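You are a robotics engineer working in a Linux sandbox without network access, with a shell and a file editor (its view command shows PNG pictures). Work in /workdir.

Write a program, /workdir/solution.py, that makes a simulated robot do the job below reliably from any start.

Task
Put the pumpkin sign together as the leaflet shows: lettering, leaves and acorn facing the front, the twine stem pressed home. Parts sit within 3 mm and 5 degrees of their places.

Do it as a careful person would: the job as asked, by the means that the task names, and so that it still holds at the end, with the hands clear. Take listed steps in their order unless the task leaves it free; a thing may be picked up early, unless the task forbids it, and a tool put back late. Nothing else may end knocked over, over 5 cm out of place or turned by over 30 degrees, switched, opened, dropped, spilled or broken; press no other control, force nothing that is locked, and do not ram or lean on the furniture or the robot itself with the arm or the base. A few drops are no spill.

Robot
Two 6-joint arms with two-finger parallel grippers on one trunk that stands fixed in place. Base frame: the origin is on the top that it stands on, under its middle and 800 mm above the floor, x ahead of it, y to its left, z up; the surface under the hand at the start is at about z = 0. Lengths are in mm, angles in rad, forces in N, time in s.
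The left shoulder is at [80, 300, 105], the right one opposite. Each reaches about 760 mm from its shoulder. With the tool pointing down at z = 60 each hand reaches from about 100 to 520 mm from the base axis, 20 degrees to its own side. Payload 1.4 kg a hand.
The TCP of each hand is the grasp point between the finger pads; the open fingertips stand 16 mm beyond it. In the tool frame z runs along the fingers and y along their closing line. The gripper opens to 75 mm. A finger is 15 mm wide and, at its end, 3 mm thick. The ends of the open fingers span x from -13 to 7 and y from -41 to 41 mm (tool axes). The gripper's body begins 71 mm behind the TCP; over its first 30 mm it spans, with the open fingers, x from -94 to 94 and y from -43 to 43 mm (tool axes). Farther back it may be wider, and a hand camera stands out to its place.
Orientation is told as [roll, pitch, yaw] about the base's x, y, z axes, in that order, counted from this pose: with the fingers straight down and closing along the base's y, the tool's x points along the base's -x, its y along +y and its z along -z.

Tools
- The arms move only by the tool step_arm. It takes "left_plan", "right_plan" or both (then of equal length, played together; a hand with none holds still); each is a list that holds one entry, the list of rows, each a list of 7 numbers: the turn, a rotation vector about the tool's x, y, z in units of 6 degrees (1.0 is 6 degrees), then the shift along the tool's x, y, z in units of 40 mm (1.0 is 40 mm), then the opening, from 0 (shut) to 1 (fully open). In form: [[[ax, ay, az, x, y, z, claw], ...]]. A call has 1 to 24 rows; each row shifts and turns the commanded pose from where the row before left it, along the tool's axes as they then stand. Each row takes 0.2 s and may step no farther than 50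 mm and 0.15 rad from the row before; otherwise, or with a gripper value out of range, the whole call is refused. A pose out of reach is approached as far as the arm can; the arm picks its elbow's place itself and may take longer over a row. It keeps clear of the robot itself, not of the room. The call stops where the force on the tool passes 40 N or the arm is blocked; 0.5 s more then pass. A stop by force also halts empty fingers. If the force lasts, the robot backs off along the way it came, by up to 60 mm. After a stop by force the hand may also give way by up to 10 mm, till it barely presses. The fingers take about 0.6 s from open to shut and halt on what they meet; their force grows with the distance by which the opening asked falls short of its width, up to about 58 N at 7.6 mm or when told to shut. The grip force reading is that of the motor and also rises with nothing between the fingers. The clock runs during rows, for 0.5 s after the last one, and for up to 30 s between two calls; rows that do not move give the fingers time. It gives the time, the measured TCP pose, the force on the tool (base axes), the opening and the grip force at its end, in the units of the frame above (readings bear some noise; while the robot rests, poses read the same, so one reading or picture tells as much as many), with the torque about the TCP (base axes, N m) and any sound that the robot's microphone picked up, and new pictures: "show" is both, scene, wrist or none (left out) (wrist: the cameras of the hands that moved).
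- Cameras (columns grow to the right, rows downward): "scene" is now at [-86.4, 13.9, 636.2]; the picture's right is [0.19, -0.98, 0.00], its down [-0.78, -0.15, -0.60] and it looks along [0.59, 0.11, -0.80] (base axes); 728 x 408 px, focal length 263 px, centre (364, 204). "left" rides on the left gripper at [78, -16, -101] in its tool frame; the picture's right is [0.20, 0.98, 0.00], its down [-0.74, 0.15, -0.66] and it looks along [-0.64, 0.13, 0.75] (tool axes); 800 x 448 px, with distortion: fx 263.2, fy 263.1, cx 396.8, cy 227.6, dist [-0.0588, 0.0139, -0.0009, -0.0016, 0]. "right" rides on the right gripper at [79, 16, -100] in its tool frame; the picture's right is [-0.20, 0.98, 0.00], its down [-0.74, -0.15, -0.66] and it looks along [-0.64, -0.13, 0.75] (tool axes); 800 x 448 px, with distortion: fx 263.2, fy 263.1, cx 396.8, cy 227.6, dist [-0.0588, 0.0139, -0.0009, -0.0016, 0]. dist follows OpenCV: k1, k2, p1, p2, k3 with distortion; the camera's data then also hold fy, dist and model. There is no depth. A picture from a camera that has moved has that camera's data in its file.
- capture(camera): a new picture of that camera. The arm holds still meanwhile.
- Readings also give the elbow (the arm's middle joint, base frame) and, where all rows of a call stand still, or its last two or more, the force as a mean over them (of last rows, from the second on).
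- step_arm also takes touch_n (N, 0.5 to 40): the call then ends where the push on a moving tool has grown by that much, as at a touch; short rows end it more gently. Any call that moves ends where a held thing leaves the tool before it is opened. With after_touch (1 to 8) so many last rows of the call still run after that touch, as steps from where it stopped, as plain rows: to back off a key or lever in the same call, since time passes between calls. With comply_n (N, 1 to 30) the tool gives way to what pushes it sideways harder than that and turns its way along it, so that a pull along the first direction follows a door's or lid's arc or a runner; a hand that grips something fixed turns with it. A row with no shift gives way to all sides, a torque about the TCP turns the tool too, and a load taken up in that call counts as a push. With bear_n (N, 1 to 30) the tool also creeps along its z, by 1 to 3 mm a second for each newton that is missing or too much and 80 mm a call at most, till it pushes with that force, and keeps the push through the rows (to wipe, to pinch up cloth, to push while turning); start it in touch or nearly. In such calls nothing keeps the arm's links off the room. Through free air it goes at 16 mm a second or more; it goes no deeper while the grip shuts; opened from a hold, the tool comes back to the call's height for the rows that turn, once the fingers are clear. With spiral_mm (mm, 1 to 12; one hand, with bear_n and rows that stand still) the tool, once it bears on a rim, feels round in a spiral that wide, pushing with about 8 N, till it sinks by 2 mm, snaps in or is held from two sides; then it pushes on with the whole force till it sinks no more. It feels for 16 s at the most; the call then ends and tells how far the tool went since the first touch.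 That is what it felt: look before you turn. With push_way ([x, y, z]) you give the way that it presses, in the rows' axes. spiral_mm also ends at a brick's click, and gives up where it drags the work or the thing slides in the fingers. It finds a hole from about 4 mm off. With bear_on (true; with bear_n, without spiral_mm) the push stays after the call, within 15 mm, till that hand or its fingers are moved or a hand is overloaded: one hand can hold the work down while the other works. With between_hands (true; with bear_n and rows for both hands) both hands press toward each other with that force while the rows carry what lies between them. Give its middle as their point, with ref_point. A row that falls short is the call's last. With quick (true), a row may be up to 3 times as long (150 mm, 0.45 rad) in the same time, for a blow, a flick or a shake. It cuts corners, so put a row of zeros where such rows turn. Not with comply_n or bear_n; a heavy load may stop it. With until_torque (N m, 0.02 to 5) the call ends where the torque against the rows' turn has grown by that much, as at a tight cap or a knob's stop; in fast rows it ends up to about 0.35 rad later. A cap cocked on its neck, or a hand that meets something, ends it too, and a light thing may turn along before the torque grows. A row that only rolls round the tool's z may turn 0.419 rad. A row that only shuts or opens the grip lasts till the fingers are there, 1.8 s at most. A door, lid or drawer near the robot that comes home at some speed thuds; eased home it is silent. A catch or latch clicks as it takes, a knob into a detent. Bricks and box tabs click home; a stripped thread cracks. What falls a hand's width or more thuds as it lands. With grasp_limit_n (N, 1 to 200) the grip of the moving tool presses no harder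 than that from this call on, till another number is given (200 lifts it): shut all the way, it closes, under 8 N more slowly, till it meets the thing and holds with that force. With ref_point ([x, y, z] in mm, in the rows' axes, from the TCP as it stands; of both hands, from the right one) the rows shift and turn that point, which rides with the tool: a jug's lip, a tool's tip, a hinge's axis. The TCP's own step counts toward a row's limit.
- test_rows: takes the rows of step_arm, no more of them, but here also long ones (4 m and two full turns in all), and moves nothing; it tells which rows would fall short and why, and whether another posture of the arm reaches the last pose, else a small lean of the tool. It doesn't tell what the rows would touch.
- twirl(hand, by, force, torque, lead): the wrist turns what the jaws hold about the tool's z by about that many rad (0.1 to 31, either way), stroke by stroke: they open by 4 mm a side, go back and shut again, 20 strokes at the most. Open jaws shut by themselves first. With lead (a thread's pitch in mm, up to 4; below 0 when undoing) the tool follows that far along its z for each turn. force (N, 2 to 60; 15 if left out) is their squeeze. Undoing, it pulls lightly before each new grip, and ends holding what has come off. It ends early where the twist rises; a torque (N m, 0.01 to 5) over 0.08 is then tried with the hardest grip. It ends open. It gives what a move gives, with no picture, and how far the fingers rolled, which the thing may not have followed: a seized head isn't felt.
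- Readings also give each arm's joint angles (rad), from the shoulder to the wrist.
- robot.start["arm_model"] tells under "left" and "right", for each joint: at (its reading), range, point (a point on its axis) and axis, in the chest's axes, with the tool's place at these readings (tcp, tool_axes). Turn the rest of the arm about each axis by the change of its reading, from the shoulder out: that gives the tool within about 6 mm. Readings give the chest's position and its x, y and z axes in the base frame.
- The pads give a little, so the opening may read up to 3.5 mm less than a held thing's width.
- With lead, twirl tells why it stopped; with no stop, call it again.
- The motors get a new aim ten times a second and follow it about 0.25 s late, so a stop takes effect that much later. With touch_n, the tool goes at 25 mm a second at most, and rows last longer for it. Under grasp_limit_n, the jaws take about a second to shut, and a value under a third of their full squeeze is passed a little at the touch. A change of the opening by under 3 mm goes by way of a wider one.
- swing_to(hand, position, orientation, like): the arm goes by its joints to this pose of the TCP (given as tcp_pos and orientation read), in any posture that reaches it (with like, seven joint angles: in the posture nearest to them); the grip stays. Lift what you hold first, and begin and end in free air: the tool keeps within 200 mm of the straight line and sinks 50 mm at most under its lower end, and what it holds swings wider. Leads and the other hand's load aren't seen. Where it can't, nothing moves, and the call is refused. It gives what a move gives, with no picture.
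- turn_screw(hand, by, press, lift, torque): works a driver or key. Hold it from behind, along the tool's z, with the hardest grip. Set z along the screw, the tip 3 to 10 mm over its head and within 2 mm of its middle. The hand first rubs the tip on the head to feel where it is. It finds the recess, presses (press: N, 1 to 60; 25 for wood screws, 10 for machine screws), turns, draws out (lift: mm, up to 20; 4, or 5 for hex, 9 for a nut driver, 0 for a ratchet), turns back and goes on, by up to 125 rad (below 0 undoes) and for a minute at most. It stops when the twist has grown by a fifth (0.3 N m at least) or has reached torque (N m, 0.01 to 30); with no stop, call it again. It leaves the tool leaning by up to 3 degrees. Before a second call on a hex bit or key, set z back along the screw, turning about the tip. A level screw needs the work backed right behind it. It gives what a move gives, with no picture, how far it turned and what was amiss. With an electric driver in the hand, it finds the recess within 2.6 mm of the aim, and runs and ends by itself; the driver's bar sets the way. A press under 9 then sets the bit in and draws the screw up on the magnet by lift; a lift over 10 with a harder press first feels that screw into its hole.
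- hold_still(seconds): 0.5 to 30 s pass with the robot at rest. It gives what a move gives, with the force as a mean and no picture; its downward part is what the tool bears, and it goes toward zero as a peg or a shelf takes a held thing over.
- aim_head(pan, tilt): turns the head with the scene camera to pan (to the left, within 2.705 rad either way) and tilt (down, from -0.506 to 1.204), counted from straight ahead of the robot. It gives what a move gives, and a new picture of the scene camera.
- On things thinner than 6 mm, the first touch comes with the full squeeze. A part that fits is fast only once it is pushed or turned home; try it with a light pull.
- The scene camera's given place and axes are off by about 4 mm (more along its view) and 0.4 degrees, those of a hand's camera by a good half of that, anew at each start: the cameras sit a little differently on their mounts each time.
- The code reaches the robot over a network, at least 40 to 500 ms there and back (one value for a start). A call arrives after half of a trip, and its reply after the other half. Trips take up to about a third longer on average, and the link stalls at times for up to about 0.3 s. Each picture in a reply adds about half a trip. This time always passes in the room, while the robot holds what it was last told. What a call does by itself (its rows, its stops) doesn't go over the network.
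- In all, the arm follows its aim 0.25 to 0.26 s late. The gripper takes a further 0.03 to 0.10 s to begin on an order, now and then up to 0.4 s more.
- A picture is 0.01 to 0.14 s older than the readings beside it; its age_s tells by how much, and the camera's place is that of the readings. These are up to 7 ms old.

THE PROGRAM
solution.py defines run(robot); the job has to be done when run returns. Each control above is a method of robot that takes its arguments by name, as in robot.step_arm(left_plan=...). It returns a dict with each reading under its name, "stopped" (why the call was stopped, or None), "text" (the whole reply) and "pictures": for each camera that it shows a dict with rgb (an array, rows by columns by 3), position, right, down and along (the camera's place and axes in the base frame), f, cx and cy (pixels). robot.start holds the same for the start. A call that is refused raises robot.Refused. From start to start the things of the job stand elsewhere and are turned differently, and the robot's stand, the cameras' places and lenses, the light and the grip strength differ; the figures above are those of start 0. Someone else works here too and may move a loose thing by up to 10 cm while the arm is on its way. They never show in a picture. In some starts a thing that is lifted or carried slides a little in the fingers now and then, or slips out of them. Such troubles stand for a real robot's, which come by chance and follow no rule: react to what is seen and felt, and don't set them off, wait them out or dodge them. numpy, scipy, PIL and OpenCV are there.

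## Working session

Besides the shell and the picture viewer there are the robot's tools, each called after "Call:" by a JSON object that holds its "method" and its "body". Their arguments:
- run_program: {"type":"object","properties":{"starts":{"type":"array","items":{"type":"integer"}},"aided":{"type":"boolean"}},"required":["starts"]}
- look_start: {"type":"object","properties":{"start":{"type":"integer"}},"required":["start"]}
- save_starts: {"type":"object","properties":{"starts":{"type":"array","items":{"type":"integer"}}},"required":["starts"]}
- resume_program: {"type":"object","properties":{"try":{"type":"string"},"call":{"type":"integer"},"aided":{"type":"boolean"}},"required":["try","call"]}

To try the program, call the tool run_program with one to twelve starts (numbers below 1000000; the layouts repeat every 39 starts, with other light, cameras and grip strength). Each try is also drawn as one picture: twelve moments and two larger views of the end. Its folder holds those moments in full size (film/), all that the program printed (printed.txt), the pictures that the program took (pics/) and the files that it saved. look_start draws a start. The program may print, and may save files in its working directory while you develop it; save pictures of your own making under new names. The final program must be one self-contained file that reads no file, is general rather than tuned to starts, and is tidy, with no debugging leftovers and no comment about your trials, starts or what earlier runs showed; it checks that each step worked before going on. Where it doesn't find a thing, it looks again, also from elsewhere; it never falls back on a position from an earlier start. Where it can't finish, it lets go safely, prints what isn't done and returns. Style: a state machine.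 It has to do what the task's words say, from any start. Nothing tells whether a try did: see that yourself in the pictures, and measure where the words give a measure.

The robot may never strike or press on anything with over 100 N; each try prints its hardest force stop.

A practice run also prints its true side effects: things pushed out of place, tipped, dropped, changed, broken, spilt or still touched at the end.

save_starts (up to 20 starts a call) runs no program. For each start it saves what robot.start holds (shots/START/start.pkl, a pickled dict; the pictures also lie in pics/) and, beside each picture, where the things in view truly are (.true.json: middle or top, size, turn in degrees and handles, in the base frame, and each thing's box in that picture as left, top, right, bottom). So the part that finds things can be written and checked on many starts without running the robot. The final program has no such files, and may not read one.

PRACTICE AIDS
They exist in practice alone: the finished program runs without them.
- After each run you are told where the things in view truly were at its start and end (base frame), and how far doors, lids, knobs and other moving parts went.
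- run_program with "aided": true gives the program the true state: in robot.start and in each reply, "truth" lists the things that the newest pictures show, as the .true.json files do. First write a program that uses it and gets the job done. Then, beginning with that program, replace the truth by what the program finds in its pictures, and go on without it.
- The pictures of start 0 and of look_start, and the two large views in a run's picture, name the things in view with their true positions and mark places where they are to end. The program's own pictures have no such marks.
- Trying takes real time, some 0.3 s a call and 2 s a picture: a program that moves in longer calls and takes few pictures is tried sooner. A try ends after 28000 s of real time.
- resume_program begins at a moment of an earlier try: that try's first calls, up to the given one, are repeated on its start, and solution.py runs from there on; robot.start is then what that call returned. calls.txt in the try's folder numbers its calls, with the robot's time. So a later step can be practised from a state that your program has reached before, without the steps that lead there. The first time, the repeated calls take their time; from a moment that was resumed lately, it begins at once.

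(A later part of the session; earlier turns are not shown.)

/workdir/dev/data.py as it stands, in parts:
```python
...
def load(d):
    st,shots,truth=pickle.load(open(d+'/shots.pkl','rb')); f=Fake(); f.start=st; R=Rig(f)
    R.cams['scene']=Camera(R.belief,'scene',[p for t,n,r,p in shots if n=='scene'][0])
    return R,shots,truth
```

Call:
{"method": "run_program", "body": {"starts": [1053,1055,1056,1058,1059,1060,1062,1065,1066,1067,1069,1070]}}

```text
start 1053: the program ran to its end; ended at 770 s after 448 calls; force stops 0; side effects: none; picture: runs/030_start1053/film.png
truly, at the start (base frame, mm): slotted sign foot middle [329.0, -88.0, 16.0], turned 90.0 degrees; pumpkin-shaped sign board middle [287.0, 141.0, 87.0], turned -72.0 degrees; acorn spray middle [206.0, -184.0, 13.0], turned 64.0 degrees; leaf spray middle [236.0, -309.0, 51.0], turned -108.0 degrees; twine stem middle [358.0, -292.0, 39.0], turned -18.0 degrees; mini pumpkin middle [280.0, 395.0, 36.0], turned -5.0 degrees; sign trimmings board middle [293.0, -328.0, 13.0], turned -108.0 degrees; mini pumpkin middle [217.0, 380.0, 36.0], turned 118.0 degrees; mini pumpkin middle [427.0, 380.0, 36.0], turned -47.0 degrees; tall foam gourd middle [270.0, 467.0, 75.0], turned -76.0 degrees; sign rest middle [287.0, 143.0, 14.0], turned -72.0 degrees; wooden crate middle [250.0, 460.0, 55.0], turned 0.0 degrees; mini pumpkin middle [490.0, 395.0, 36.0], turned 141.0 degrees; wooden crate middle [460.0, 460.0, 55.0], turned 0.0 degrees; fabric maple leaf middle [352.0, -502.0, 0.0], its own corners [[369.0, -542.0, 0.0], [373.0, -464.0, 0.0], [329.0, -458.0, 0.0], [324.0, -543.0, 0.0]], 100% lying open; sign leaflet middle [538.0, -82.0, 133.0], turned -90.0 degrees
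truly, at the end (base frame, mm): slotted sign foot middle [174.0, 1.0, 16.0], turned 90.0 degrees; pumpkin-shaped sign board middle [174.0, 0.0, 92.0], turned -90.0 degrees; acorn spray middle [166.0, 56.0, 198.0], turned -90.0 degrees; leaf spray middle [174.0, -55.0, 198.0], turned -90.0 degrees; twine stem middle [174.0, 1.0, 178.0], turned -18.0 degrees; tall foam gourd middle [270.0, 467.0, 75.0], turned -76.0 degrees; wooden crate middle [250.0, 460.0, 55.0], turned 0.0 degrees; mini pumpkin middle [217.0, 380.0, 36.0], turned 118.0 degrees; mini pumpkin middle [280.0, 395.0, 36.0], turned -5.0 degrees; sign trimmings board middle [293.0, -328.0, 13.0], turned -108.0 degrees; fabric maple leaf middle [215.0, -513.0, 0.0], its own corners [[256.0, -499.0, 0.0], [178.0, -489.0, 0.0], [169.0, -533.0, 0.0], [254.0, -544.0, 0.0]], 100% lying open; fabric maple leaf middle [352.0, -502.0, 0.0], its own corners [[369.0, -542.0, 0.0], [373.0, -464.0, 0.0], [329.0, -458.0, 0.0], [324.0, -543.0, 0.0]], 100% lying open; mini pumpkin middle [427.0, 380.0, 36.0], turned -47.0 degrees; tall foam gourd middle [440.0, 542.0, 76.0], turned 39.0 degrees; tall foam gourd middle [480.0, 467.0, 75.0], turned 134.0 degrees; fabric maple leaf middle [282.0, -601.0, 0.0], its own corners [[284.0, -645.0, 0.0], [316.0, -572.0, 0.0], [276.0, -551.0, 0.0], [242.0, -630.0, 0.0]], 100% lying open
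truly, parts that move: lantern door turns from 0 (shut) to 120 (open) degrees: 0 at the start, 0 to 0 on the way, 0 at the end
The sign is put together.

start 1055: the program ran to its end; ended at 999 s after 572 calls; force stops 0; side effects: none; picture: runs/030_start1055/film.png
truly, at the start (base frame, mm): slotted sign foot middle [356.0, -35.0, 16.0], turned -179.0 degrees; pumpkin-shaped sign board middle [362.0, 156.0, 87.0], turned -103.0 degrees; acorn spray middle [325.0, -112.0, 11.0], turned 157.0 degrees; leaf spray middle [245.0, -261.0, 51.0], turned -92.0 degrees; twine stem middle [443.0, -198.0, 10.0], turned 88.0 degrees; sign trimmings board middle [305.0, -264.0, 13.0], turned -92.0 degrees; mini pumpkin middle [330.0, 395.0, 36.0], turned -5.0 degrees; sign rest middle [362.0, 156.0, 14.0], turned -103.0 degrees; mini pumpkin middle [267.0, 380.0, 36.0], turned 118.0 degrees; mini pumpkin middle [540.0, 395.0, 36.0], turned 141.0 degrees; tall foam gourd middle [320.0, 467.0, 75.0], turned -76.0 degrees; wooden crate middle [300.0, 460.0, 55.0], turned 0.0 degrees; wooden crate middle [510.0, 460.0, 55.0], turned 0.0 degrees; tall foam gourd middle [530.0, 467.0, 75.0], turned 134.0 degrees; fabric maple leaf middle [402.0, -502.0, 0.0], its own corners [[419.0, -542.0, 0.0], [423.0, -464.0, 0.0], [379.0, -458.0, 0.0], [374.0, -543.0, 0.0]], 100% lying open; tall foam gourd middle [490.0, 542.0, 76.0], turned 39.0 degrees
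truly, at the end (base frame, mm): slotted sign foot middle [208.0, -2.0, 16.0], turned -89.0 degrees; pumpkin-shaped sign board middle [208.0, -2.0, 92.0], turned -89.0 degrees; acorn spray middle [200.0, 53.0, 198.0], turned -89.0 degrees; leaf spray middle [209.0, -58.0, 198.0], turned -89.0 degrees; twine stem middle [208.0, -2.0, 178.0], turned 104.0 degrees; tall foam gourd middle [320.0, 467.0, 75.0], turned -76.0 degrees; wooden crate middle [300.0, 460.0, 55.0], turned 0.0 degrees; mini pumpkin middle [267.0, 380.0, 36.0], turned 118.0 degrees; mini pumpkin middle [330.0, 395.0, 36.0], turned -5.0 degrees; fabric maple leaf middle [265.0, -513.0, 0.0], its own corners [[306.0, -499.0, 0.0], [228.0, -489.0, 0.0], [219.0, -533.0, 0.0], [304.0, -544.0, 0.0]], 100% lying open; sign trimmings board middle [305.0, -264.0, 13.0], turned -92.0 degrees; fabric maple leaf middle [402.0, -502.0, 0.0], its own corners [[419.0, -542.0, 0.0], [423.0, -464.0, 0.0], [379.0, -458.0, 0.0], [374.0, -543.0, 0.0]], 100% lying open; fabric maple leaf middle [332.0, -601.0, 0.0], its own corners [[334.0, -645.0, 0.0], [366.0, -572.0, 0.0], [326.0, -551.0, 0.0], [292.0, -630.0, 0.0]], 100% lying open; mini pumpkin middle [477.0, 380.0, 36.0], turned -47.0 degrees; tall foam gourd middle [490.0, 542.0, 76.0], turned 39.0 degrees; tall foam gourd middle [530.0, 467.0, 75.0], turned 134.0 degrees
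truly, parts that move: lantern door turns from 0 (shut) to 120 (open) degrees: 0 at the start, 0 to 0 on the way, 0 at the end; middle bench drawer slides from 0 (shut) to 360 (open) mm: 0 at the start, 0 to 0 on the way, 0 at the end; left bench drawer slides from 0 (shut) to 360 (open) mm: 0 at the start, 0 to 0 on the way, 0 at the end
The sign is put together.

start 1056: the program ran to its end; ended at 592 s after 416 calls; force stops 0; side effects: none; picture: runs/030_start1056/film.png
truly, at the start (base frame, mm): slotted sign foot middle [286.0, -89.0, 16.0], turned -102.0 degrees; pumpkin-shaped sign board middle [318.0, 147.0, 87.0], turned -126.0 degrees; acorn spray middle [481.0, -320.0, 13.0], turned -58.0 degrees; leaf spray middle [277.0, -301.0, 51.0], turned -104.0 degrees; twine stem middle [425.0, -202.0, 10.0], turned 164.0 degrees; sign trimmings board middle [335.0, -315.0, 13.0], turned -104.0 degrees; sign rest middle [318.0, 147.0, 14.0], turned -126.0 degrees; mini pumpkin middle [330.0, 395.0, 36.0], turned -5.0 degrees; mini pumpkin middle [267.0, 380.0, 36.0], turned 118.0 degrees; fabric maple leaf middle [402.0, -502.0, 0.0], its own corners [[419.0, -542.0, 0.0], [423.0, -464.0, 0.0], [379.0, -458.0, 0.0], [374.0, -543.0, 0.0]], 100% lying open; mini pumpkin middle [540.0, 395.0, 36.0], turned 141.0 degrees; tall foam gourd middle [320.0, 467.0, 75.0], turned -76.0 degrees; wooden crate middle [300.0, 460.0, 55.0], turned 0.0 degrees; wooden crate middle [510.0, 460.0, 55.0], turned 0.0 degrees; fabric maple leaf middle [265.0, -513.0, 0.0], its own corners [[306.0, -499.0, 0.0], [228.0, -489.0, 0.0], [219.0, -533.0, 0.0], [304.0, -544.0, 0.0]], 100% lying open; fabric maple leaf middle [517.0, -535.0, 0.0], its own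 corners [[538.0, -574.0, 0.0], [535.0, -495.0, 0.0], [490.0, -494.0, 0.0], [493.0, -579.0, 0.0]], 100% lying open
truly, at the end (base frame, mm): slotted sign foot middle [141.0, 0.0, 16.0], turned -90.0 degrees; pumpkin-shaped sign board middle [141.0, 0.0, 92.0], turned -90.0 degrees; acorn spray middle [134.0, 57.0, 198.0], turned -90.0 degrees; leaf spray middle [141.0, -55.0, 198.0], turned -90.0 degrees; twine stem middle [141.0, 1.0, 178.0], turned -163.0 degrees; tall foam gourd middle [320.0, 467.0, 75.0], turned -76.0 degrees; wooden crate middle [300.0, 460.0, 55.0], turned 0.0 degrees; mini pumpkin middle [267.0, 380.0, 36.0], turned 118.0 degrees; mini pumpkin middle [330.0, 395.0, 36.0], turned -5.0 degrees; fabric maple leaf middle [265.0, -513.0, 0.0], its own corners [[306.0, -499.0, 0.0], [228.0, -489.0, 0.0], [219.0, -533.0, 0.0], [304.0, -544.0, 0.0]], 100% lying open; sign trimmings board middle [335.0, -315.0, 13.0], turned -104.0 degrees; fabric maple leaf middle [402.0, -502.0, 0.0], its own corners [[419.0, -542.0, 0.0], [423.0, -464.0, 0.0], [379.0, -458.0, 0.0], [374.0, -543.0, 0.0]], 100% lying open; fabric maple leaf middle [332.0, -601.0, 0.0], its own corners [[334.0, -645.0, 0.0], [366.0, -572.0, 0.0], [326.0, -551.0, 0.0], [292.0, -630.0, 0.0]], 100% lying open; tall foam gourd middle [490.0, 542.0, 76.0], turned 39.0 degrees; wooden crate middle [510.0, 460.0, 55.0], turned 0.0 degrees; tall foam gourd middle [530.0, 467.0, 75.0], turned 134.0 degrees
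truly, parts that move: middle bench drawer slides from 0 (shut) to 360 (open) mm: 0 at the start, 0 to 0 on the way, 0 at the end; lantern door turns from 0 (shut) to 120 (open) degrees: 0 at the start, 0 to 0 on the way, 0 at the end
The sign is put together.

start 1058: the program ran to its end; ended at 886 s after 520 calls; force stops 0; side effects: none; picture: runs/030_start1058/film.png
truly, at the start (base frame, mm): slotted sign foot middle [349.0, -81.0, 16.0], turned 171.0 degrees; pumpkin-shaped sign board middle [326.0, 174.0, 87.0], turned -105.0 degrees; acorn spray middle [307.0, -171.0, 11.0], turned 173.0 degrees; leaf spray middle [278.0, -308.0, 51.0], turned -101.0 degrees; twine stem middle [429.0, -199.0, 11.0], turned 169.0 degrees; sign trimmings board middle [337.0, -320.0, 13.0], turned -101.0 degrees; mini pumpkin middle [330.0, 395.0, 36.0], turned -5.0 degrees; sign rest middle [326.0, 174.0, 14.0], turned -105.0 degrees; mini pumpkin middle [267.0, 380.0, 36.0], turned 118.0 degrees; mini pumpkin middle [540.0, 395.0, 36.0], turned 141.0 degrees; tall foam gourd middle [320.0, 467.0, 75.0], turned -76.0 degrees; wooden crate middle [300.0, 460.0, 55.0], turned 0.0 degrees; wooden crate middle [510.0, 460.0, 55.0], turned 0.0 degrees; tall foam gourd middle [530.0, 467.0, 75.0], turned 134.0 degrees; fabric maple leaf middle [402.0, -502.0, 0.0], its own corners [[419.0, -542.0, 0.0], [423.0, -464.0, 0.0], [379.0, -458.0, 0.0], [374.0, -543.0, 0.0]], 100% lying open; tall foam gourd middle [490.0, 542.0, 76.0], turned 39.0 degrees
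truly, at the end (base frame, mm): slotted sign foot middle [168.0, 4.0, 16.0], turned -90.0 degrees; pumpkin-shaped sign board middle [167.0, 3.0, 92.0], turned -90.0 degrees; acorn spray middle [161.0, 58.0, 198.0], turned -91.0 degrees; leaf spray middle [167.0, -53.0, 198.0], turned -91.0 degrees; twine stem middle [167.0, 3.0, 178.0], turned 164.0 degrees; tall foam gourd middle [320.0, 467.0, 75.0], turned -76.0 degrees; wooden crate middle [300.0, 460.0, 55.0], turned 0.0 degrees; mini pumpkin middle [267.0, 380.0, 36.0], turned 118.0 degrees; mini pumpkin middle [330.0, 395.0, 36.0], turned -5.0 degrees; fabric maple leaf middle [265.0, -513.0, 0.0], its own corners [[306.0, -499.0, 0.0], [228.0, -489.0, 0.0], [219.0, -533.0, 0.0], [304.0, -544.0, 0.0]], 100% lying open; sign trimmings board middle [337.0, -320.0, 13.0], turned -101.0 degrees; fabric maple leaf middle [402.0, -502.0, 0.0], its own corners [[419.0, -542.0, 0.0], [423.0, -464.0, 0.0], [379.0, -458.0, 0.0], [374.0, -543.0, 0.0]], 100% lying open; fabric maple leaf middle [332.0, -601.0, 0.0], its own corners [[334.0, -645.0, 0.0], [366.0, -572.0, 0.0], [326.0, -551.0, 0.0], [292.0, -630.0, 0.0]], 100% lying open; mini pumpkin middle [477.0, 380.0, 36.0], turned -47.0 degrees; tall foam gourd middle [490.0, 542.0, 76.0], turned 39.0 degrees; sign rest middle [326.0, 174.0, 14.0], turned -105.0 degrees
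truly, parts that move: lantern door turns from 0 (shut) to 120 (open) degrees: 0 at the start, 0 to 0 on the way, 0 at the end; middle bench drawer slides from 0 (shut) to 360 (open) mm: 0 at the start, 0 to 0 on the way, 0 at the end
The sign is put together.

start 1059: the program ran to its end; ended at 778 s after 497 calls; force stops 0; side effects: none; picture: runs/030_start1059/film.png
truly, at the start (base frame, mm): slotted sign foot middle [212.0, -158.0, 16.0], turned -117.0 degrees; pumpkin-shaped sign board middle [282.0, 69.0, 87.0], turned -96.0 degrees; acorn spray middle [368.0, -228.0, 11.0], turned 61.0 degrees; leaf spray middle [234.0, -390.0, 51.0], turned -82.0 degrees; twine stem middle [391.0, -248.0, 10.0], turned -42.0 degrees; mini pumpkin middle [427.0, 330.0, 36.0], turned -47.0 degrees; mini pumpkin middle [490.0, 345.0, 36.0], turned 141.0 degrees; wooden crate middle [460.0, 410.0, 55.0], turned 0.0 degrees; mini pumpkin middle [280.0, 345.0, 36.0], turned -5.0 degrees; tall foam gourd middle [480.0, 417.0, 75.0], turned 134.0 degrees; sign trimmings board middle [293.0, -381.0, 13.0], turned -82.0 degrees; tall foam gourd middle [270.0, 417.0, 75.0], turned -76.0 degrees; sign leaflet middle [520.0, -136.0, 133.0], turned -89.0 degrees; wooden crate middle [250.0, 410.0, 55.0], turned 0.0 degrees; mini pumpkin middle [217.0, 330.0, 36.0], turned 118.0 degrees; tall foam gourd middle [440.0, 492.0, 76.0], turned 39.0 degrees
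truly, at the end (base frame, mm): slotted sign foot middle [139.0, 0.0, 16.0], turned -90.0 degrees; pumpkin-shaped sign board middle [139.0, -1.0, 92.0], turned -90.0 degrees; acorn spray middle [132.0, 54.0, 198.0], turned -91.0 degrees; leaf spray middle [139.0, -57.0, 198.0], turned -91.0 degrees; twine stem middle [139.0, -1.0, 178.0], turned -75.0 degrees; tall foam gourd middle [270.0, 417.0, 75.0], turned -76.0 degrees; wooden crate middle [250.0, 410.0, 55.0], turned 0.0 degrees; mini pumpkin middle [217.0, 330.0, 36.0], turned 118.0 degrees; mini pumpkin middle [280.0, 345.0, 36.0], turned -5.0 degrees; sign trimmings board middle [293.0, -381.0, 13.0], turned -81.0 degrees; tall foam gourd middle [440.0, 492.0, 76.0], turned 39.0 degrees; fabric maple leaf middle [215.0, -563.0, 0.0], its own corners [[256.0, -549.0, 0.0], [178.0, -539.0, 0.0], [169.0, -583.0, 0.0], [254.0, -594.0, 0.0]], 100% lying open; fabric maple leaf middle [352.0, -552.0, 0.0], its own corners [[369.0, -592.0, 0.0], [373.0, -514.0, 0.0], [329.0, -508.0, 0.0], [324.0, -593.0, 0.0]], 100% lying open; tall foam gourd middle [480.0, 417.0, 75.0], turned 134.0 degrees; mini pumpkin middle [427.0, 330.0, 36.0], turned -47.0 degrees; wooden crate middle [460.0, 410.0, 55.0], turned 0.0 degrees
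truly, parts that move: lantern door turns from 0 (shut) to 120 (open) degrees: 0 at the start, 0 to 0 on the way, 0 at the end; middle bench drawer slides from 0 (shut) to 360 (open) mm: 0 at the start, 0 to 0 on the way, 0 at the end
The sign is put together.

start 1060: the program ran to its end; ended at 756 s after 504 calls; force stops 0; side effects: none; picture: runs/030_start1060/film.png
truly, at the start (base frame, mm): slotted sign foot middle [387.0, -182.0, 16.0], turned -60.0 degrees; pumpkin-shaped sign board middle [339.0, 61.0, 87.0], turned -91.0 degrees; acorn spray middle [293.0, -549.0, 16.0], turned 71.0 degrees; leaf spray middle [292.0, -380.0, 51.0], turned -92.0 degrees; twine stem middle [404.0, -330.0, 39.0], turned -2.0 degrees; mini pumpkin middle [330.0, 295.0, 36.0], turned -5.0 degrees; mini pumpkin middle [477.0, 280.0, 36.0], turned -47.0 degrees; tall foam gourd middle [320.0, 367.0, 75.0], turned -76.0 degrees; wooden crate middle [300.0, 360.0, 55.0], turned 0.0 degrees; sign trimmings board middle [352.0, -383.0, 13.0], turned -92.0 degrees; wooden crate middle [510.0, 360.0, 55.0], turned 0.0 degrees; mini pumpkin middle [267.0, 280.0, 36.0], turned 118.0 degrees; tall foam gourd middle [530.0, 367.0, 75.0], turned 134.0 degrees; mini pumpkin middle [540.0, 295.0, 36.0], turned 141.0 degrees; tall foam gourd middle [490.0, 442.0, 76.0], turned 39.0 degrees; sign leaflet middle [587.0, -169.0, 133.0], turned -90.0 degrees
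truly, at the end (base frame, mm): slotted sign foot middle [211.0, -2.0, 16.0], turned 90.0 degrees; pumpkin-shaped sign board middle [210.0, -2.0, 92.0], turned -90.0 degrees; acorn spray middle [202.0, 53.0, 198.0], turned -90.0 degrees; leaf spray middle [210.0, -58.0, 198.0], turned -89.0 degrees; twine stem middle [210.0, -2.0, 178.0], turned 116.0 degrees; tall foam gourd middle [320.0, 367.0, 75.0], turned -76.0 degrees; wooden crate middle [300.0, 360.0, 55.0], turned 0.0 degrees; mini pumpkin middle [267.0, 280.0, 36.0], turned 118.0 degrees; mini pumpkin middle [330.0, 295.0, 36.0], turned -5.0 degrees; sign trimmings board middle [352.0, -383.0, 13.0], turned -92.0 degrees; tall foam gourd middle [490.0, 442.0, 76.0], turned 39.0 degrees; fabric maple leaf middle [265.0, -613.0, 0.0], its own corners [[306.0, -599.0, 0.0], [228.0, -589.0, 0.0], [219.0, -633.0, 0.0], [304.0, -644.0, 0.0]], 100% lying open; tall foam gourd middle [530.0, 367.0, 75.0], turned 134.0 degrees; wooden crate middle [510.0, 360.0, 55.0], turned 0.0 degrees; mini pumpkin middle [477.0, 280.0, 36.0], turned -47.0 degrees; fabric maple leaf middle [402.0, -602.0, 0.0], its own corners [[419.0, -642.0, 0.0], [423.0, -564.0, 0.0], [379.0, -558.0, 0.0], [374.0, -643.0, 0.0]], 100% lying open
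truly, parts that move: lantern door turns from 0 (shut) to 120 (open) degrees: 0 at the start, 0 to 0 on the way, 0 at the end
The sign is put together.

start 1062: the program ran to its end; ended at 868 s after 559 calls; force stops 0; side effects: none; picture: runs/030_start1062/film.png
truly, at the start (base frame, mm): slotted sign foot middle [264.0, -189.0, 16.0], turned 112.0 degrees; pumpkin-shaped sign board middle [251.0, 67.0, 87.0], turned -87.0 degrees; acorn spray middle [372.0, -509.0, 16.0], turned 99.0 degrees; leaf spray middle [220.0, -399.0, 51.0], turned -89.0 degrees; twine stem middle [350.0, -255.0, 11.0], turned -174.0 degrees; mini pumpkin middle [427.0, 280.0, 36.0], turned -47.0 degrees; wooden crate middle [460.0, 360.0, 55.0], turned 0.0 degrees; tall foam gourd middle [480.0, 367.0, 75.0], turned 134.0 degrees; mini pumpkin middle [490.0, 295.0, 36.0], turned 141.0 degrees; mini pumpkin middle [280.0, 295.0, 36.0], turned -5.0 degrees; tall foam gourd middle [270.0, 367.0, 75.0], turned -76.0 degrees; tall foam gourd middle [440.0, 442.0, 76.0], turned 38.0 degrees; fabric maple leaf middle [215.0, -613.0, 0.0], its own corners [[256.0, -599.0, 0.0], [178.0, -589.0, 0.0], [169.0, -633.0, 0.0], [254.0, -644.0, 0.0]], 100% lying open; wooden crate middle [250.0, 360.0, 55.0], turned 0.0 degrees; mini pumpkin middle [217.0, 280.0, 36.0], turned 118.0 degrees; sign trimmings board middle [280.0, -398.0, 13.0], turned -89.0 degrees
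truly, at the end (base frame, mm): slotted sign foot middle [131.0, -1.0, 16.0], turned -90.0 degrees; pumpkin-shaped sign board middle [131.0, -1.0, 92.0], turned -90.0 degrees; acorn spray middle [124.0, 55.0, 198.0], turned -91.0 degrees; leaf spray middle [131.0, -57.0, 198.0], turned -90.0 degrees; twine stem middle [131.0, -1.0, 178.0], turned 130.0 degrees; tall foam gourd middle [270.0, 367.0, 75.0], turned -76.0 degrees; wooden crate middle [250.0, 360.0, 55.0], turned 0.0 degrees; mini pumpkin middle [280.0, 295.0, 36.0], turned -5.0 degrees; mini pumpkin middle [217.0, 280.0, 36.0], turned 118.0 degrees; sign trimmings board middle [280.0, -398.0, 13.0], turned -89.0 degrees; tall foam gourd middle [440.0, 442.0, 76.0], turned 38.0 degrees; tall foam gourd middle [480.0, 367.0, 75.0], turned 134.0 degrees; wooden crate middle [460.0, 360.0, 55.0], turned 0.0 degrees; mini pumpkin middle [427.0, 280.0, 36.0], turned -47.0 degrees; fabric maple leaf middle [215.0, -613.0, 0.0], its own corners [[256.0, -599.0, 0.0], [178.0, -589.0, 0.0], [169.0, -633.0, 0.0], [254.0, -644.0, 0.0]], 100% lying open; fabric maple leaf middle [352.0, -602.0, 0.0], its own corners [[369.0, -642.0, 0.0], [373.0, -564.0, 0.0], [329.0, -558.0, 0.0], [324.0, -643.0, 0.0]], 100% lying open
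truly, parts that move: middle bench drawer slides from 0 (shut) to 360 (open) mm: 0 at the start, 0 to 0 on the way, 0 at the end; lantern door turns from 0 (shut) to 120 (open) degrees: 0 at the start, 0 to 0 on the way, 0 at the end
the acorn spray is not where it was
The sign is put together.

start 1065: the program ran to its end; ended at 657 s after 431 calls; force stops 0; side effects: none; picture: runs/030_start1065/film.png
truly, at the start (base frame, mm): slotted sign foot middle [313.0, 22.0, 16.0], turned -177.0 degrees; pumpkin-shaped sign board middle [339.0, 213.0, 87.0], turned -117.0 degrees; acorn spray middle [401.0, -312.0, 11.0], turned -56.0 degrees; leaf spray middle [274.0, -186.0, 51.0], turned -92.0 degrees; twine stem middle [386.0, -136.0, 39.0], turned -2.0 degrees; sign rest middle [339.0, 213.0, 14.0], turned -117.0 degrees; fabric maple leaf middle [402.0, -402.0, 0.0], its own corners [[419.0, -442.0, 0.0], [423.0, -364.0, 0.0], [379.0, -358.0, 0.0], [374.0, -443.0, 0.0]], 100% lying open; sign trimmings board middle [334.0, -188.0, 13.0], turned -92.0 degrees; fabric maple leaf middle [517.0, -435.0, 0.0], its own corners [[538.0, -474.0, 0.0], [535.0, -395.0, 0.0], [490.0, -394.0, 0.0], [493.0, -479.0, 0.0]], 100% lying open; fabric maple leaf middle [265.0, -413.0, 0.0], its own corners [[306.0, -399.0, 0.0], [228.0, -389.0, 0.0], [219.0, -433.0, 0.0], [304.0, -444.0, 0.0]], 100% lying open; mini pumpkin middle [477.0, 480.0, 36.0], turned -47.0 degrees; fabric maple leaf middle [332.0, -501.0, 0.0], its own corners [[334.0, -545.0, 0.0], [366.0, -472.0, 0.0], [326.0, -451.0, 0.0], [292.0, -530.0, 0.0]], 100% lying open; mini pumpkin middle [540.0, 495.0, 36.0], turned 141.0 degrees; large pine cone middle [625.0, -384.0, 31.0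], turned 0.0 degrees; fabric maple leaf middle [447.0, -537.0, 0.0], its own corners [[452.0, -581.0, 0.0], [479.0, -507.0, 0.0], [438.0, -488.0, 0.0], [408.0, -568.0, 0.0]], 100% lying open; tall foam gourd middle [320.0, 567.0, 75.0], turned -76.0 degrees
truly, at the end (base frame, mm): slotted sign foot middle [241.0, 9.0, 16.0], turned 90.0 degrees; pumpkin-shaped sign board middle [241.0, 8.0, 92.0], turned -90.0 degrees; acorn spray middle [234.0, 64.0, 198.0], turned -91.0 degrees; leaf spray middle [240.0, -47.0, 198.0], turned -90.0 degrees; twine stem middle [241.0, 9.0, 178.0], turned -58.0 degrees; mini pumpkin middle [267.0, 480.0, 36.0], turned 118.0 degrees; tall foam gourd middle [320.0, 567.0, 75.0], turned -76.0 degrees; fabric maple leaf middle [265.0, -413.0, 0.0], its own corners [[306.0, -399.0, 0.0], [228.0, -389.0, 0.0], [219.0, -433.0, 0.0], [304.0, -444.0, 0.0]], 100% lying open; mini pumpkin middle [330.0, 495.0, 36.0], turned -5.0 degrees; wooden crate middle [300.0, 560.0, 55.0], turned 0.0 degrees; fabric maple leaf middle [332.0, -501.0, 0.0], its own corners [[334.0, -545.0, 0.0], [366.0, -472.0, 0.0], [326.0, -451.0, 0.0], [292.0, -530.0, 0.0]], 100% lying open; fabric maple leaf middle [402.0, -402.0, 0.0], its own corners [[419.0, -442.0, 0.0], [423.0, -364.0, 0.0], [379.0, -358.0, 0.0], [374.0, -443.0, 0.0]], 100% lying open; fabric maple leaf middle [259.0, -608.0, 0.0], its own corners [[302.0, -609.0, 0.0], [233.0, -572.0, 0.0], [209.0, -610.0, 0.0], [285.0, -650.0, 0.0]], 100% lying open; sign rest middle [339.0, 213.0, 14.0], turned -117.0 degrees; sign trimmings board middle [334.0, -188.0, 13.0], turned -92.0 degrees; fabric maple leaf middle [447.0, -537.0, 0.0], its own corners [[452.0, -581.0, 0.0], [479.0, -507.0, 0.0],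 [438.0, -488.0, 0.0], [408.0, -568.0, 0.0]], 100% lying open
truly, parts that move: middle bench drawer slides from 0 (shut) to 360 (open) mm: 0 at the start, 0 to 0 on the way, 0 at the end; lantern door turns from 0 (shut) to 120 (open) degrees: 0 at the start, 0 to 0 on the way, 0 at the end
The sign is put together.

start 1066: the program ran to its end; ended at 947 s after 510 calls; force stops 0; side effects: none; picture: runs/030_start1066/film.png
truly, at the start (base frame, mm): slotted sign foot middle [177.0, -65.0, 16.0], turned -178.0 degrees; pumpkin-shaped sign board middle [267.0, 162.0, 87.0], turned -60.0 degrees; acorn spray middle [285.0, -185.0, 13.0], turned -16.0 degrees; leaf spray middle [234.0, -335.0, 51.0], turned -94.0 degrees; twine stem middle [376.0, -209.0, 10.0], turned 10.0 degrees; mini pumpkin middle [280.0, 395.0, 36.0], turned -5.0 degrees; mini pumpkin middle [217.0, 380.0, 36.0], turned 118.0 degrees; sign trimmings board middle [293.0, -339.0, 13.0], turned -94.0 degrees; sign rest middle [267.0, 163.0, 14.0], turned -60.0 degrees; mini pumpkin middle [427.0, 380.0, 36.0], turned -47.0 degrees; tall foam gourd middle [270.0, 467.0, 75.0], turned -76.0 degrees; wooden crate middle [250.0, 460.0, 55.0], turned 0.0 degrees; mini pumpkin middle [490.0, 395.0, 36.0], turned 141.0 degrees; wooden crate middle [460.0, 460.0, 55.0], turned 0.0 degrees; sign leaflet middle [525.0, -85.0, 133.0], turned -86.0 degrees; fabric maple leaf middle [352.0, -502.0, 0.0], its own corners [[369.0, -542.0, 0.0], [373.0, -464.0, 0.0], [329.0, -458.0, 0.0], [324.0, -543.0, 0.0]], 100% lying open
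truly, at the end (base frame, mm): slotted sign foot middle [172.0, 0.0, 16.0], turned 90.0 degrees; pumpkin-shaped sign board middle [172.0, 0.0, 92.0], turned -90.0 degrees; acorn spray middle [164.0, 56.0, 198.0], turned -90.0 degrees; leaf spray middle [172.0, -56.0, 198.0], turned -90.0 degrees; twine stem middle [172.0, 0.0, 178.0], turned -104.0 degrees; tall foam gourd middle [270.0, 467.0, 75.0], turned -76.0 degrees; wooden crate middle [250.0, 460.0, 55.0], turned 0.0 degrees; mini pumpkin middle [217.0, 380.0, 36.0], turned 118.0 degrees; mini pumpkin middle [280.0, 395.0, 36.0], turned -5.0 degrees; sign trimmings board middle [293.0, -339.0, 13.0], turned -94.0 degrees; fabric maple leaf middle [215.0, -513.0, 0.0], its own corners [[256.0, -499.0, 0.0], [178.0, -489.0, 0.0], [169.0, -533.0, 0.0], [254.0, -544.0, 0.0]], 100% lying open; mini pumpkin middle [427.0, 380.0, 36.0], turned -47.0 degrees; fabric maple leaf middle [352.0, -502.0, 0.0], its own corners [[369.0, -542.0, 0.0], [373.0, -464.0, 0.0], [329.0, -458.0, 0.0], [324.0, -543.0, 0.0]], 100% lying open; tall foam gourd middle [440.0, 542.0, 76.0], turned 39.0 degrees; tall foam gourd middle [480.0, 467.0, 75.0], turned 134.0 degrees; wooden crate middle [460.0, 460.0, 55.0], turned 0.0 degrees
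truly, parts that move: lantern door turns from 0 (shut) to 120 (open) degrees: 0 at the start, 0 to 0 on the way, 0 at the end
the right arm finds no free way
The sign is put together.

start 1067: the program ran to its end; ended at 962 s after 555 calls; force stops 1, the hardest at 40 N; side effects: none; picture: runs/030_start1067/film.png
truly, at the start (base frame, mm): slotted sign foot middle [233.0, -86.0, 16.0], turned 14.0 degrees; pumpkin-shaped sign board middle [326.0, 107.0, 87.0], turned -92.0 degrees; acorn spray middle [231.0, -166.0, 11.0], turned 163.0 degrees; leaf spray middle [297.0, -312.0, 51.0], turned -96.0 degrees; twine stem middle [412.0, -270.0, 39.0], turned -6.0 degrees; sign trimmings board middle [356.0, -319.0, 13.0], turned -96.0 degrees; mini pumpkin middle [330.0, 395.0, 36.0], turned -5.0 degrees; mini pumpkin middle [267.0, 380.0, 36.0], turned 118.0 degrees; mini pumpkin middle [540.0, 395.0, 36.0], turned 141.0 degrees; tall foam gourd middle [320.0, 467.0, 75.0], turned -76.0 degrees; wooden crate middle [300.0, 460.0, 55.0], turned 0.0 degrees; wooden crate middle [510.0, 460.0, 55.0], turned 0.0 degrees; tall foam gourd middle [530.0, 467.0, 75.0], turned 134.0 degrees; sign rest middle [326.0, 108.0, 14.0], turned -92.0 degrees; fabric maple leaf middle [402.0, -502.0, 0.0], its own corners [[419.0, -542.0, 0.0], [423.0, -464.0, 0.0], [379.0, -458.0, 0.0], [374.0, -543.0, 0.0]], 100% lying open; tall foam gourd middle [490.0, 542.0, 76.0], turned 39.0 degrees
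truly, at the end (base frame, mm): slotted sign foot middle [190.0, 3.0, 16.0], turned 90.0 degrees; pumpkin-shaped sign board middle [190.0, 2.0, 92.0], turned -90.0 degrees; acorn spray middle [183.0, 58.0, 198.0], turned -91.0 degrees; leaf spray middle [189.0, -53.0, 198.0], turned -90.0 degrees; twine stem middle [190.0, 2.0, 178.0], turned 48.0 degrees; tall foam gourd middle [320.0, 467.0, 75.0], turned -76.0 degrees; wooden crate middle [300.0, 460.0, 55.0], turned 0.0 degrees; mini pumpkin middle [267.0, 380.0, 36.0], turned 118.0 degrees; mini pumpkin middle [330.0, 395.0, 36.0], turned -5.0 degrees; fabric maple leaf middle [265.0, -513.0, 0.0], its own corners [[306.0, -499.0, 0.0], [228.0, -489.0, 0.0], [219.0, -533.0, 0.0], [304.0, -544.0, 0.0]], 100% lying open; sign trimmings board middle [356.0, -319.0, 13.0], turned -96.0 degrees; fabric maple leaf middle [402.0, -502.0, 0.0], its own corners [[419.0, -542.0, 0.0], [423.0, -464.0, 0.0], [379.0, -458.0, 0.0], [374.0, -543.0, 0.0]], 100% lying open; fabric maple leaf middle [332.0, -601.0, 0.0], its own corners [[334.0, -645.0, 0.0], [366.0, -572.0, 0.0], [326.0, -551.0, 0.0], [292.0, -630.0, 0.0]], 100% lying open; mini pumpkin middle [477.0, 380.0, 36.0], turned -47.0 degrees; tall foam gourd middle [490.0, 542.0, 76.0], turned 39.0 degrees; wooden crate middle [510.0, 460.0, 55.0], turned 0.0 degrees
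truly, parts that move: middle bench drawer slides from 0 (shut) to 360 (open) mm: 0 at the start, 0 to 0 on the way, 0 at the end; lantern door turns from 0 (shut) to 120 (open) degrees: 0 at the start, 0 to 0 on the way, 0 at the end
the right arm was stopped: stopped in row 1 (right hand): the force on the tool passed its limit at 40 N (the readings are from after the stop); the commanded pose is now the measured one
The sign is put together.

start 1069: the program ran to its end; ended at 871 s after 519 calls; force stops 0; side effects: none; picture: runs/030_start1069/film.png
truly, at the start (base frame, mm): slotted sign foot middle [368.0, -162.0, 16.0], turned 95.0 degrees; pumpkin-shaped sign board middle [331.0, 87.0, 87.0], turned -95.0 degrees; acorn spray middle [203.0, -480.0, 16.0], turned 10.0 degrees; leaf spray middle [290.0, -459.0, 51.0], turned -86.0 degrees; twine stem middle [396.0, -396.0, 39.0], turned 4.0 degrees; mini pumpkin middle [330.0, 295.0, 36.0], turned -5.0 degrees; tall foam gourd middle [320.0, 367.0, 75.0], turned -76.0 degrees; wooden crate middle [300.0, 360.0, 55.0], turned 0.0 degrees; wooden crate middle [510.0, 360.0, 55.0], turned 0.0 degrees; mini pumpkin middle [267.0, 280.0, 36.0], turned 118.0 degrees; tall foam gourd middle [530.0, 367.0, 75.0], turned 134.0 degrees; mini pumpkin middle [540.0, 295.0, 36.0], turned 141.0 degrees; tall foam gourd middle [490.0, 442.0, 76.0], turned 39.0 degrees; sign trimmings board middle [350.0, -455.0, 13.0], turned -86.0 degrees; sign leaflet middle [567.0, -127.0, 133.0], turned -89.0 degrees; sign rest middle [331.0, 87.0, 14.0], turned -95.0 degrees
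truly, at the end (base frame, mm): slotted sign foot middle [190.0, -1.0, 16.0], turned -90.0 degrees; pumpkin-shaped sign board middle [190.0, -1.0, 92.0], turned -90.0 degrees; acorn spray middle [182.0, 55.0, 198.0], turned -90.0 degrees; leaf spray middle [190.0, -56.0, 198.0], turned -89.0 degrees; twine stem middle [190.0, 0.0, 178.0], turned 148.0 degrees; tall foam gourd middle [320.0, 367.0, 75.0], turned -76.0 degrees; wooden crate middle [300.0, 360.0, 55.0], turned 0.0 degrees; mini pumpkin middle [267.0, 280.0, 36.0], turned 118.0 degrees; mini pumpkin middle [330.0, 295.0, 36.0], turned -5.0 degrees; sign trimmings board middle [351.0, -455.0, 13.0], turned -86.0 degrees; tall foam gourd middle [490.0, 442.0, 76.0], turned 39.0 degrees; fabric maple leaf middle [265.0, -613.0, 0.0], its own corners [[306.0, -599.0, 0.0], [228.0, -589.0, 0.0], [219.0, -633.0, 0.0], [304.0, -644.0, 0.0]], 100% lying open; tall foam gourd middle [530.0, 367.0, 75.0], turned 134.0 degrees; wooden crate middle [510.0, 360.0, 55.0], turned 0.0 degrees; fabric maple leaf middle [402.0, -602.0, 0.0], its own corners [[419.0, -642.0, 0.0], [423.0, -564.0, 0.0], [379.0, -558.0, 0.0], [374.0, -643.0, 0.0]], 100% lying open; mini pumpkin middle [477.0, 280.0, 36.0], turned -47.0 degrees
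truly, parts that move: middle bench drawer slides from 0 (shut) to 360 (open) mm: 0 at the start, 0 to 0 on the way, 0 at the end; lantern door turns from 0 (shut) to 120 (open) degrees: 0 at the start, 0 to 0 on the way, 0 at the end; right bench drawer slides from 0 (shut) to 360 (open) mm: 0 at the start, 0 to 0 on the way, 0 at the end
The sign is put together.

start 1070: the program ran to its end; ended at 736 s after 473 calls; force stops 0; side effects: none; picture: runs/030_start1070/film.png
truly, at the start (base frame, mm): slotted sign foot middle [283.0, -152.0, 16.0], turned -158.0 degrees; pumpkin-shaped sign board middle [323.0, 75.0, 87.0], turned -71.0 degrees; acorn spray middle [194.0, -430.0, 16.0], turned -20.0 degrees; leaf spray middle [285.0, -445.0, 51.0], turned -93.0 degrees; twine stem middle [397.0, -396.0, 39.0], turned -3.0 degrees; mini pumpkin middle [330.0, 295.0, 36.0], turned -5.0 degrees; tall foam gourd middle [320.0, 367.0, 75.0], turned -76.0 degrees; mini pumpkin middle [477.0, 280.0, 36.0], turned -47.0 degrees; wooden crate middle [300.0, 360.0, 55.0], turned 0.0 degrees; fabric maple leaf middle [265.0, -613.0, 0.0], its own corners [[306.0, -599.0, 0.0], [228.0, -589.0, 0.0], [219.0, -633.0, 0.0], [304.0, -644.0, 0.0]], 100% lying open; wooden crate middle [510.0, 360.0, 55.0], turned 0.0 degrees; mini pumpkin middle [267.0, 280.0, 36.0], turned 118.0 degrees; tall foam gourd middle [530.0, 367.0, 75.0], turned 134.0 degrees; mini pumpkin middle [540.0, 295.0, 36.0], turned 141.0 degrees; tall foam gourd middle [490.0, 442.0, 76.0], turned 39.0 degrees; fabric maple leaf middle [332.0, -701.0, 0.0], its own corners [[334.0, -745.0, 0.0], [366.0, -672.0, 0.0], [326.0, -651.0, 0.0], [292.0, -730.0, 0.0]], 100% lying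 open
truly, at the end (base frame, mm): slotted sign foot middle [191.0, 1.0, 16.0], turned -90.0 degrees; pumpkin-shaped sign board middle [191.0, 1.0, 92.0], turned -90.0 degrees; acorn spray middle [183.0, 57.0, 198.0], turned -90.0 degrees; leaf spray middle [191.0, -54.0, 198.0], turned -90.0 degrees; twine stem middle [191.0, 2.0, 178.0], turned 140.0 degrees; tall foam gourd middle [320.0, 367.0, 75.0], turned -76.0 degrees; wooden crate middle [300.0, 360.0, 55.0], turned 0.0 degrees; mini pumpkin middle [267.0, 280.0, 36.0], turned 118.0 degrees; sign trimmings board middle [339.0, -447.0, 13.0], turned -93.0 degrees; mini pumpkin middle [330.0, 295.0, 36.0], turned -5.0 degrees; tall foam gourd middle [490.0, 442.0, 76.0], turned 39.0 degrees; fabric maple leaf middle [265.0, -613.0, 0.0], its own corners [[306.0, -599.0, 0.0], [228.0, -589.0, 0.0], [219.0, -633.0, 0.0], [304.0, -644.0, 0.0]], 100% lying open; tall foam gourd middle [530.0, 367.0, 75.0], turned 134.0 degrees; fabric maple leaf middle [402.0, -602.0, 0.0], its own corners [[419.0, -642.0, 0.0], [423.0, -564.0, 0.0], [379.0, -558.0, 0.0], [374.0, -643.0, 0.0]], 100% lying open; wooden crate middle [510.0, 360.0, 55.0], turned 0.0 degrees; mini pumpkin middle [477.0, 280.0, 36.0], turned -47.0 degrees
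truly, parts that move: right bench drawer slides from 0 (shut) to 360 (open) mm: 0 at the start, 0 to 0 on the way, 0 at the end; middle bench drawer slides from 0 (shut) to 360 (open) mm: 0 at the start, 0 to 0 on the way, 0 at the end; lantern door turns from 0 (shut) to 120 (open) degrees: 0 at the start, 0 to 0 on the way, 0 at the end
the acorn spray is not where it was
The sign is put together.
```

```bash
cd /workdir && cmp solution.py final_029.py && echo intact; grep -n -v -E " s (step_arm|hold_still|capture)$" runs/030_start1067/calls.txt; ls runs/030_start1067/pics | grep png | tr '\n' ' '; ls runs/030_start1067/film
```

```text
intact
1:1 1.5 s aim_head
54:54 145.4 s swing_to
64:64 175.2 s swing_to
000_left.png 000_right.png 000_scene.png 001_scene.png 005_left.png 010_right.png 014_scene.png 018_left.png 022_scene.png 026_right.png 030_right.png 034_right.png 038_right.png 042_right.png 046_right.png 050_right.png 057_right.png 061_right.png 080_right.png 088_left.png 094_left.png 098_left.png 108_left.png 112_left.png 122_left.png 128_right.png 132_right.png 136_right.png 145_right.png 150_right.png 161_right.png 168_left.png 173_left.png 177_left.png 186_left.png 187_scene.png 188_scene.png 191_left.png 192_scene.png 199_right.png 200_scene.png 201_right.png 202_left.png 206_right.png 207_left.png 210_right.png 211_left.png 228_right.png 229_left.png 233_right.png 234_left.png 238_right.png 239_left.png 256_right.png 257_left.png 265_right.png 266_left.png 283_right.png 284_left.png 291_right.png 292_left.png 309_right.png 310_left.png 314_right.png 315_left.png 324_right.png 325_left.png 329_right.png 330_left.png 334_right.png 335_left.png 341_right.png 343_left.png 348_right.png 352_right.png 357_right.png 368_right.png 369_scene.png 372_right.png 379_left.png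 380_left.png 381_right.png 387_left.png 388_right.png 391_left.png 392_right.png 399_left.png 400_right.png 404_left.png 405_right.png 409_left.png 410_right.png 414_left.png 415_right.png 421_left.png 422_right.png 428_right.png 434_right.png 438_right.png 449_right.png 450_scene.png 453_right.png 458_left.png 459_left.png 460_right.png 464_left.png 465_right.png 472_left.png 474_right.png 478_left.png 479_right.png 484_left.png 485_right.png 490_left.png 491_right.png 495_left.png 496_right.png 502_left.png 503_right.png 510_right.png 515_right.png 518_right.png 530_right.png 531_scene.png 537_left.png 538_left.png 539_right.png 543_left.png 544_right.png 551_left.png 552_right.png 556_left.png 557_right.png 564_left.png 565_right.png 569_left.png 570_right.png 574_left.png 575_right.png 581_left.png 582_right.png 588_right.png 592_right.png 596_left.png 600_right.png 00_0s.png
01_32s.png
02_88s.png
03_136s.png
04_194s.png
05_280s.png
06_353s.png
07_482s.png
08_642s.png
09_741s.png
10_830s.png
11_962s.png
```

View /workdir/runs/030_start1067/film.png

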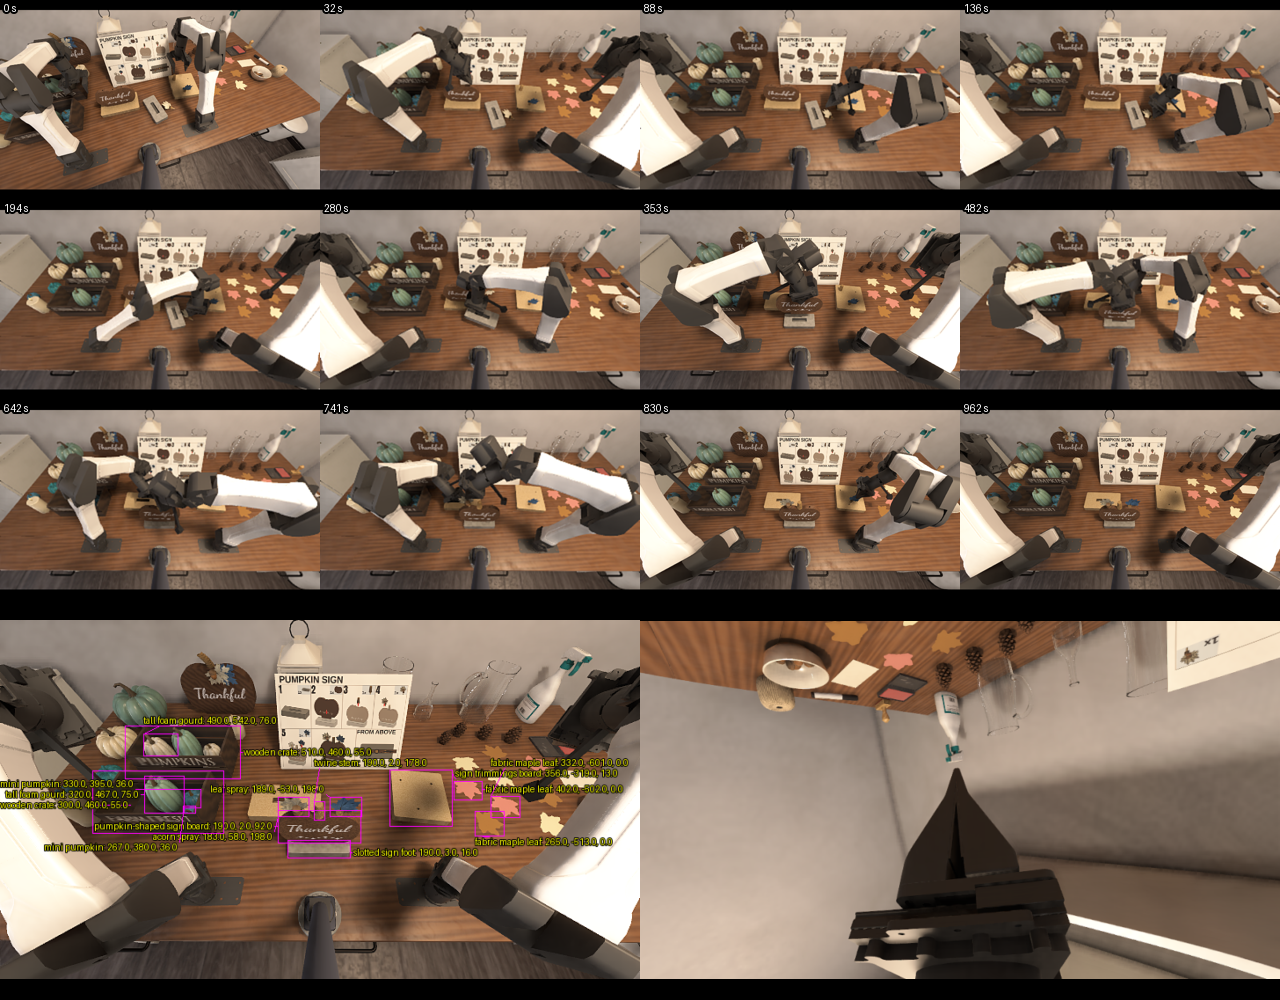

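```bash
cd /workdir && sed -n 40,66p runs/030_start1067/calls.txt | tr '\n' ';'; python - <<'E'
import cv2, numpy as np, json
ims=[]
for n in (42,46,50,57,61,80):
    im=cv2.imread(f'runs/030_start1067/pics/{n:03d}_right.png')
    j=json.load(open(f'runs/030_start1067/pics/{n:03d}_right.json'))
    print(n, np.round(j['position']), np.round(j['along'],2))
    im=cv2.resize(im[20:400,160:640],(520,412))
    cv2.putText(im,str(n),(5,22),0,0.8,(0,255,255),2); ims.append(im)
cv2.imwrite('v/a.jpg',np.vstack([np.hstack(ims[i:i+3]) for i in (0,3)]))
E
```

```text
40 128.3 s step_arm;41 129.4 s step_arm;42 130.9 s hold_still;43 131.3 s capture;44 133.5 s step_arm;45 134.7 s step_arm;46 136.1 s hold_still;47 136.5 s capture;48 138.4 s step_arm;49 139.6 s step_arm;50 140.7 s step_arm;51 141.8 s step_arm;52 143.0 s step_arm;53 144.2 s step_arm;54 145.4 s swing_to;55 146.7 s step_arm;56 148.1 s step_arm;57 149.6 s step_arm;58 155.1 s step_arm;59 160.0 s step_arm;60 162.4 s step_arm;61 163.8 s hold_still;62 164.3 s capture;63 174.0 s step_arm;64 175.2 s swing_to;65 181.0 s step_arm;66 182.2 s step_arm;42 [ 229. -315.  175.] [ 0.79 -0.19 -0.58]
46 [ 244. -378.  175.] [ 0.75  0.32 -0.58]
50 [ 161. -159.  138.] [ 0.65 -0.39 -0.65]
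57 [ 192. -320.  117.] [ 0.26  0.87 -0.42]
61 [ 188. -307.   97.] [ 0.27  0.87 -0.41]
80 [ 166. -152.  139.] [ 0.54 -0.58 -0.61]
```

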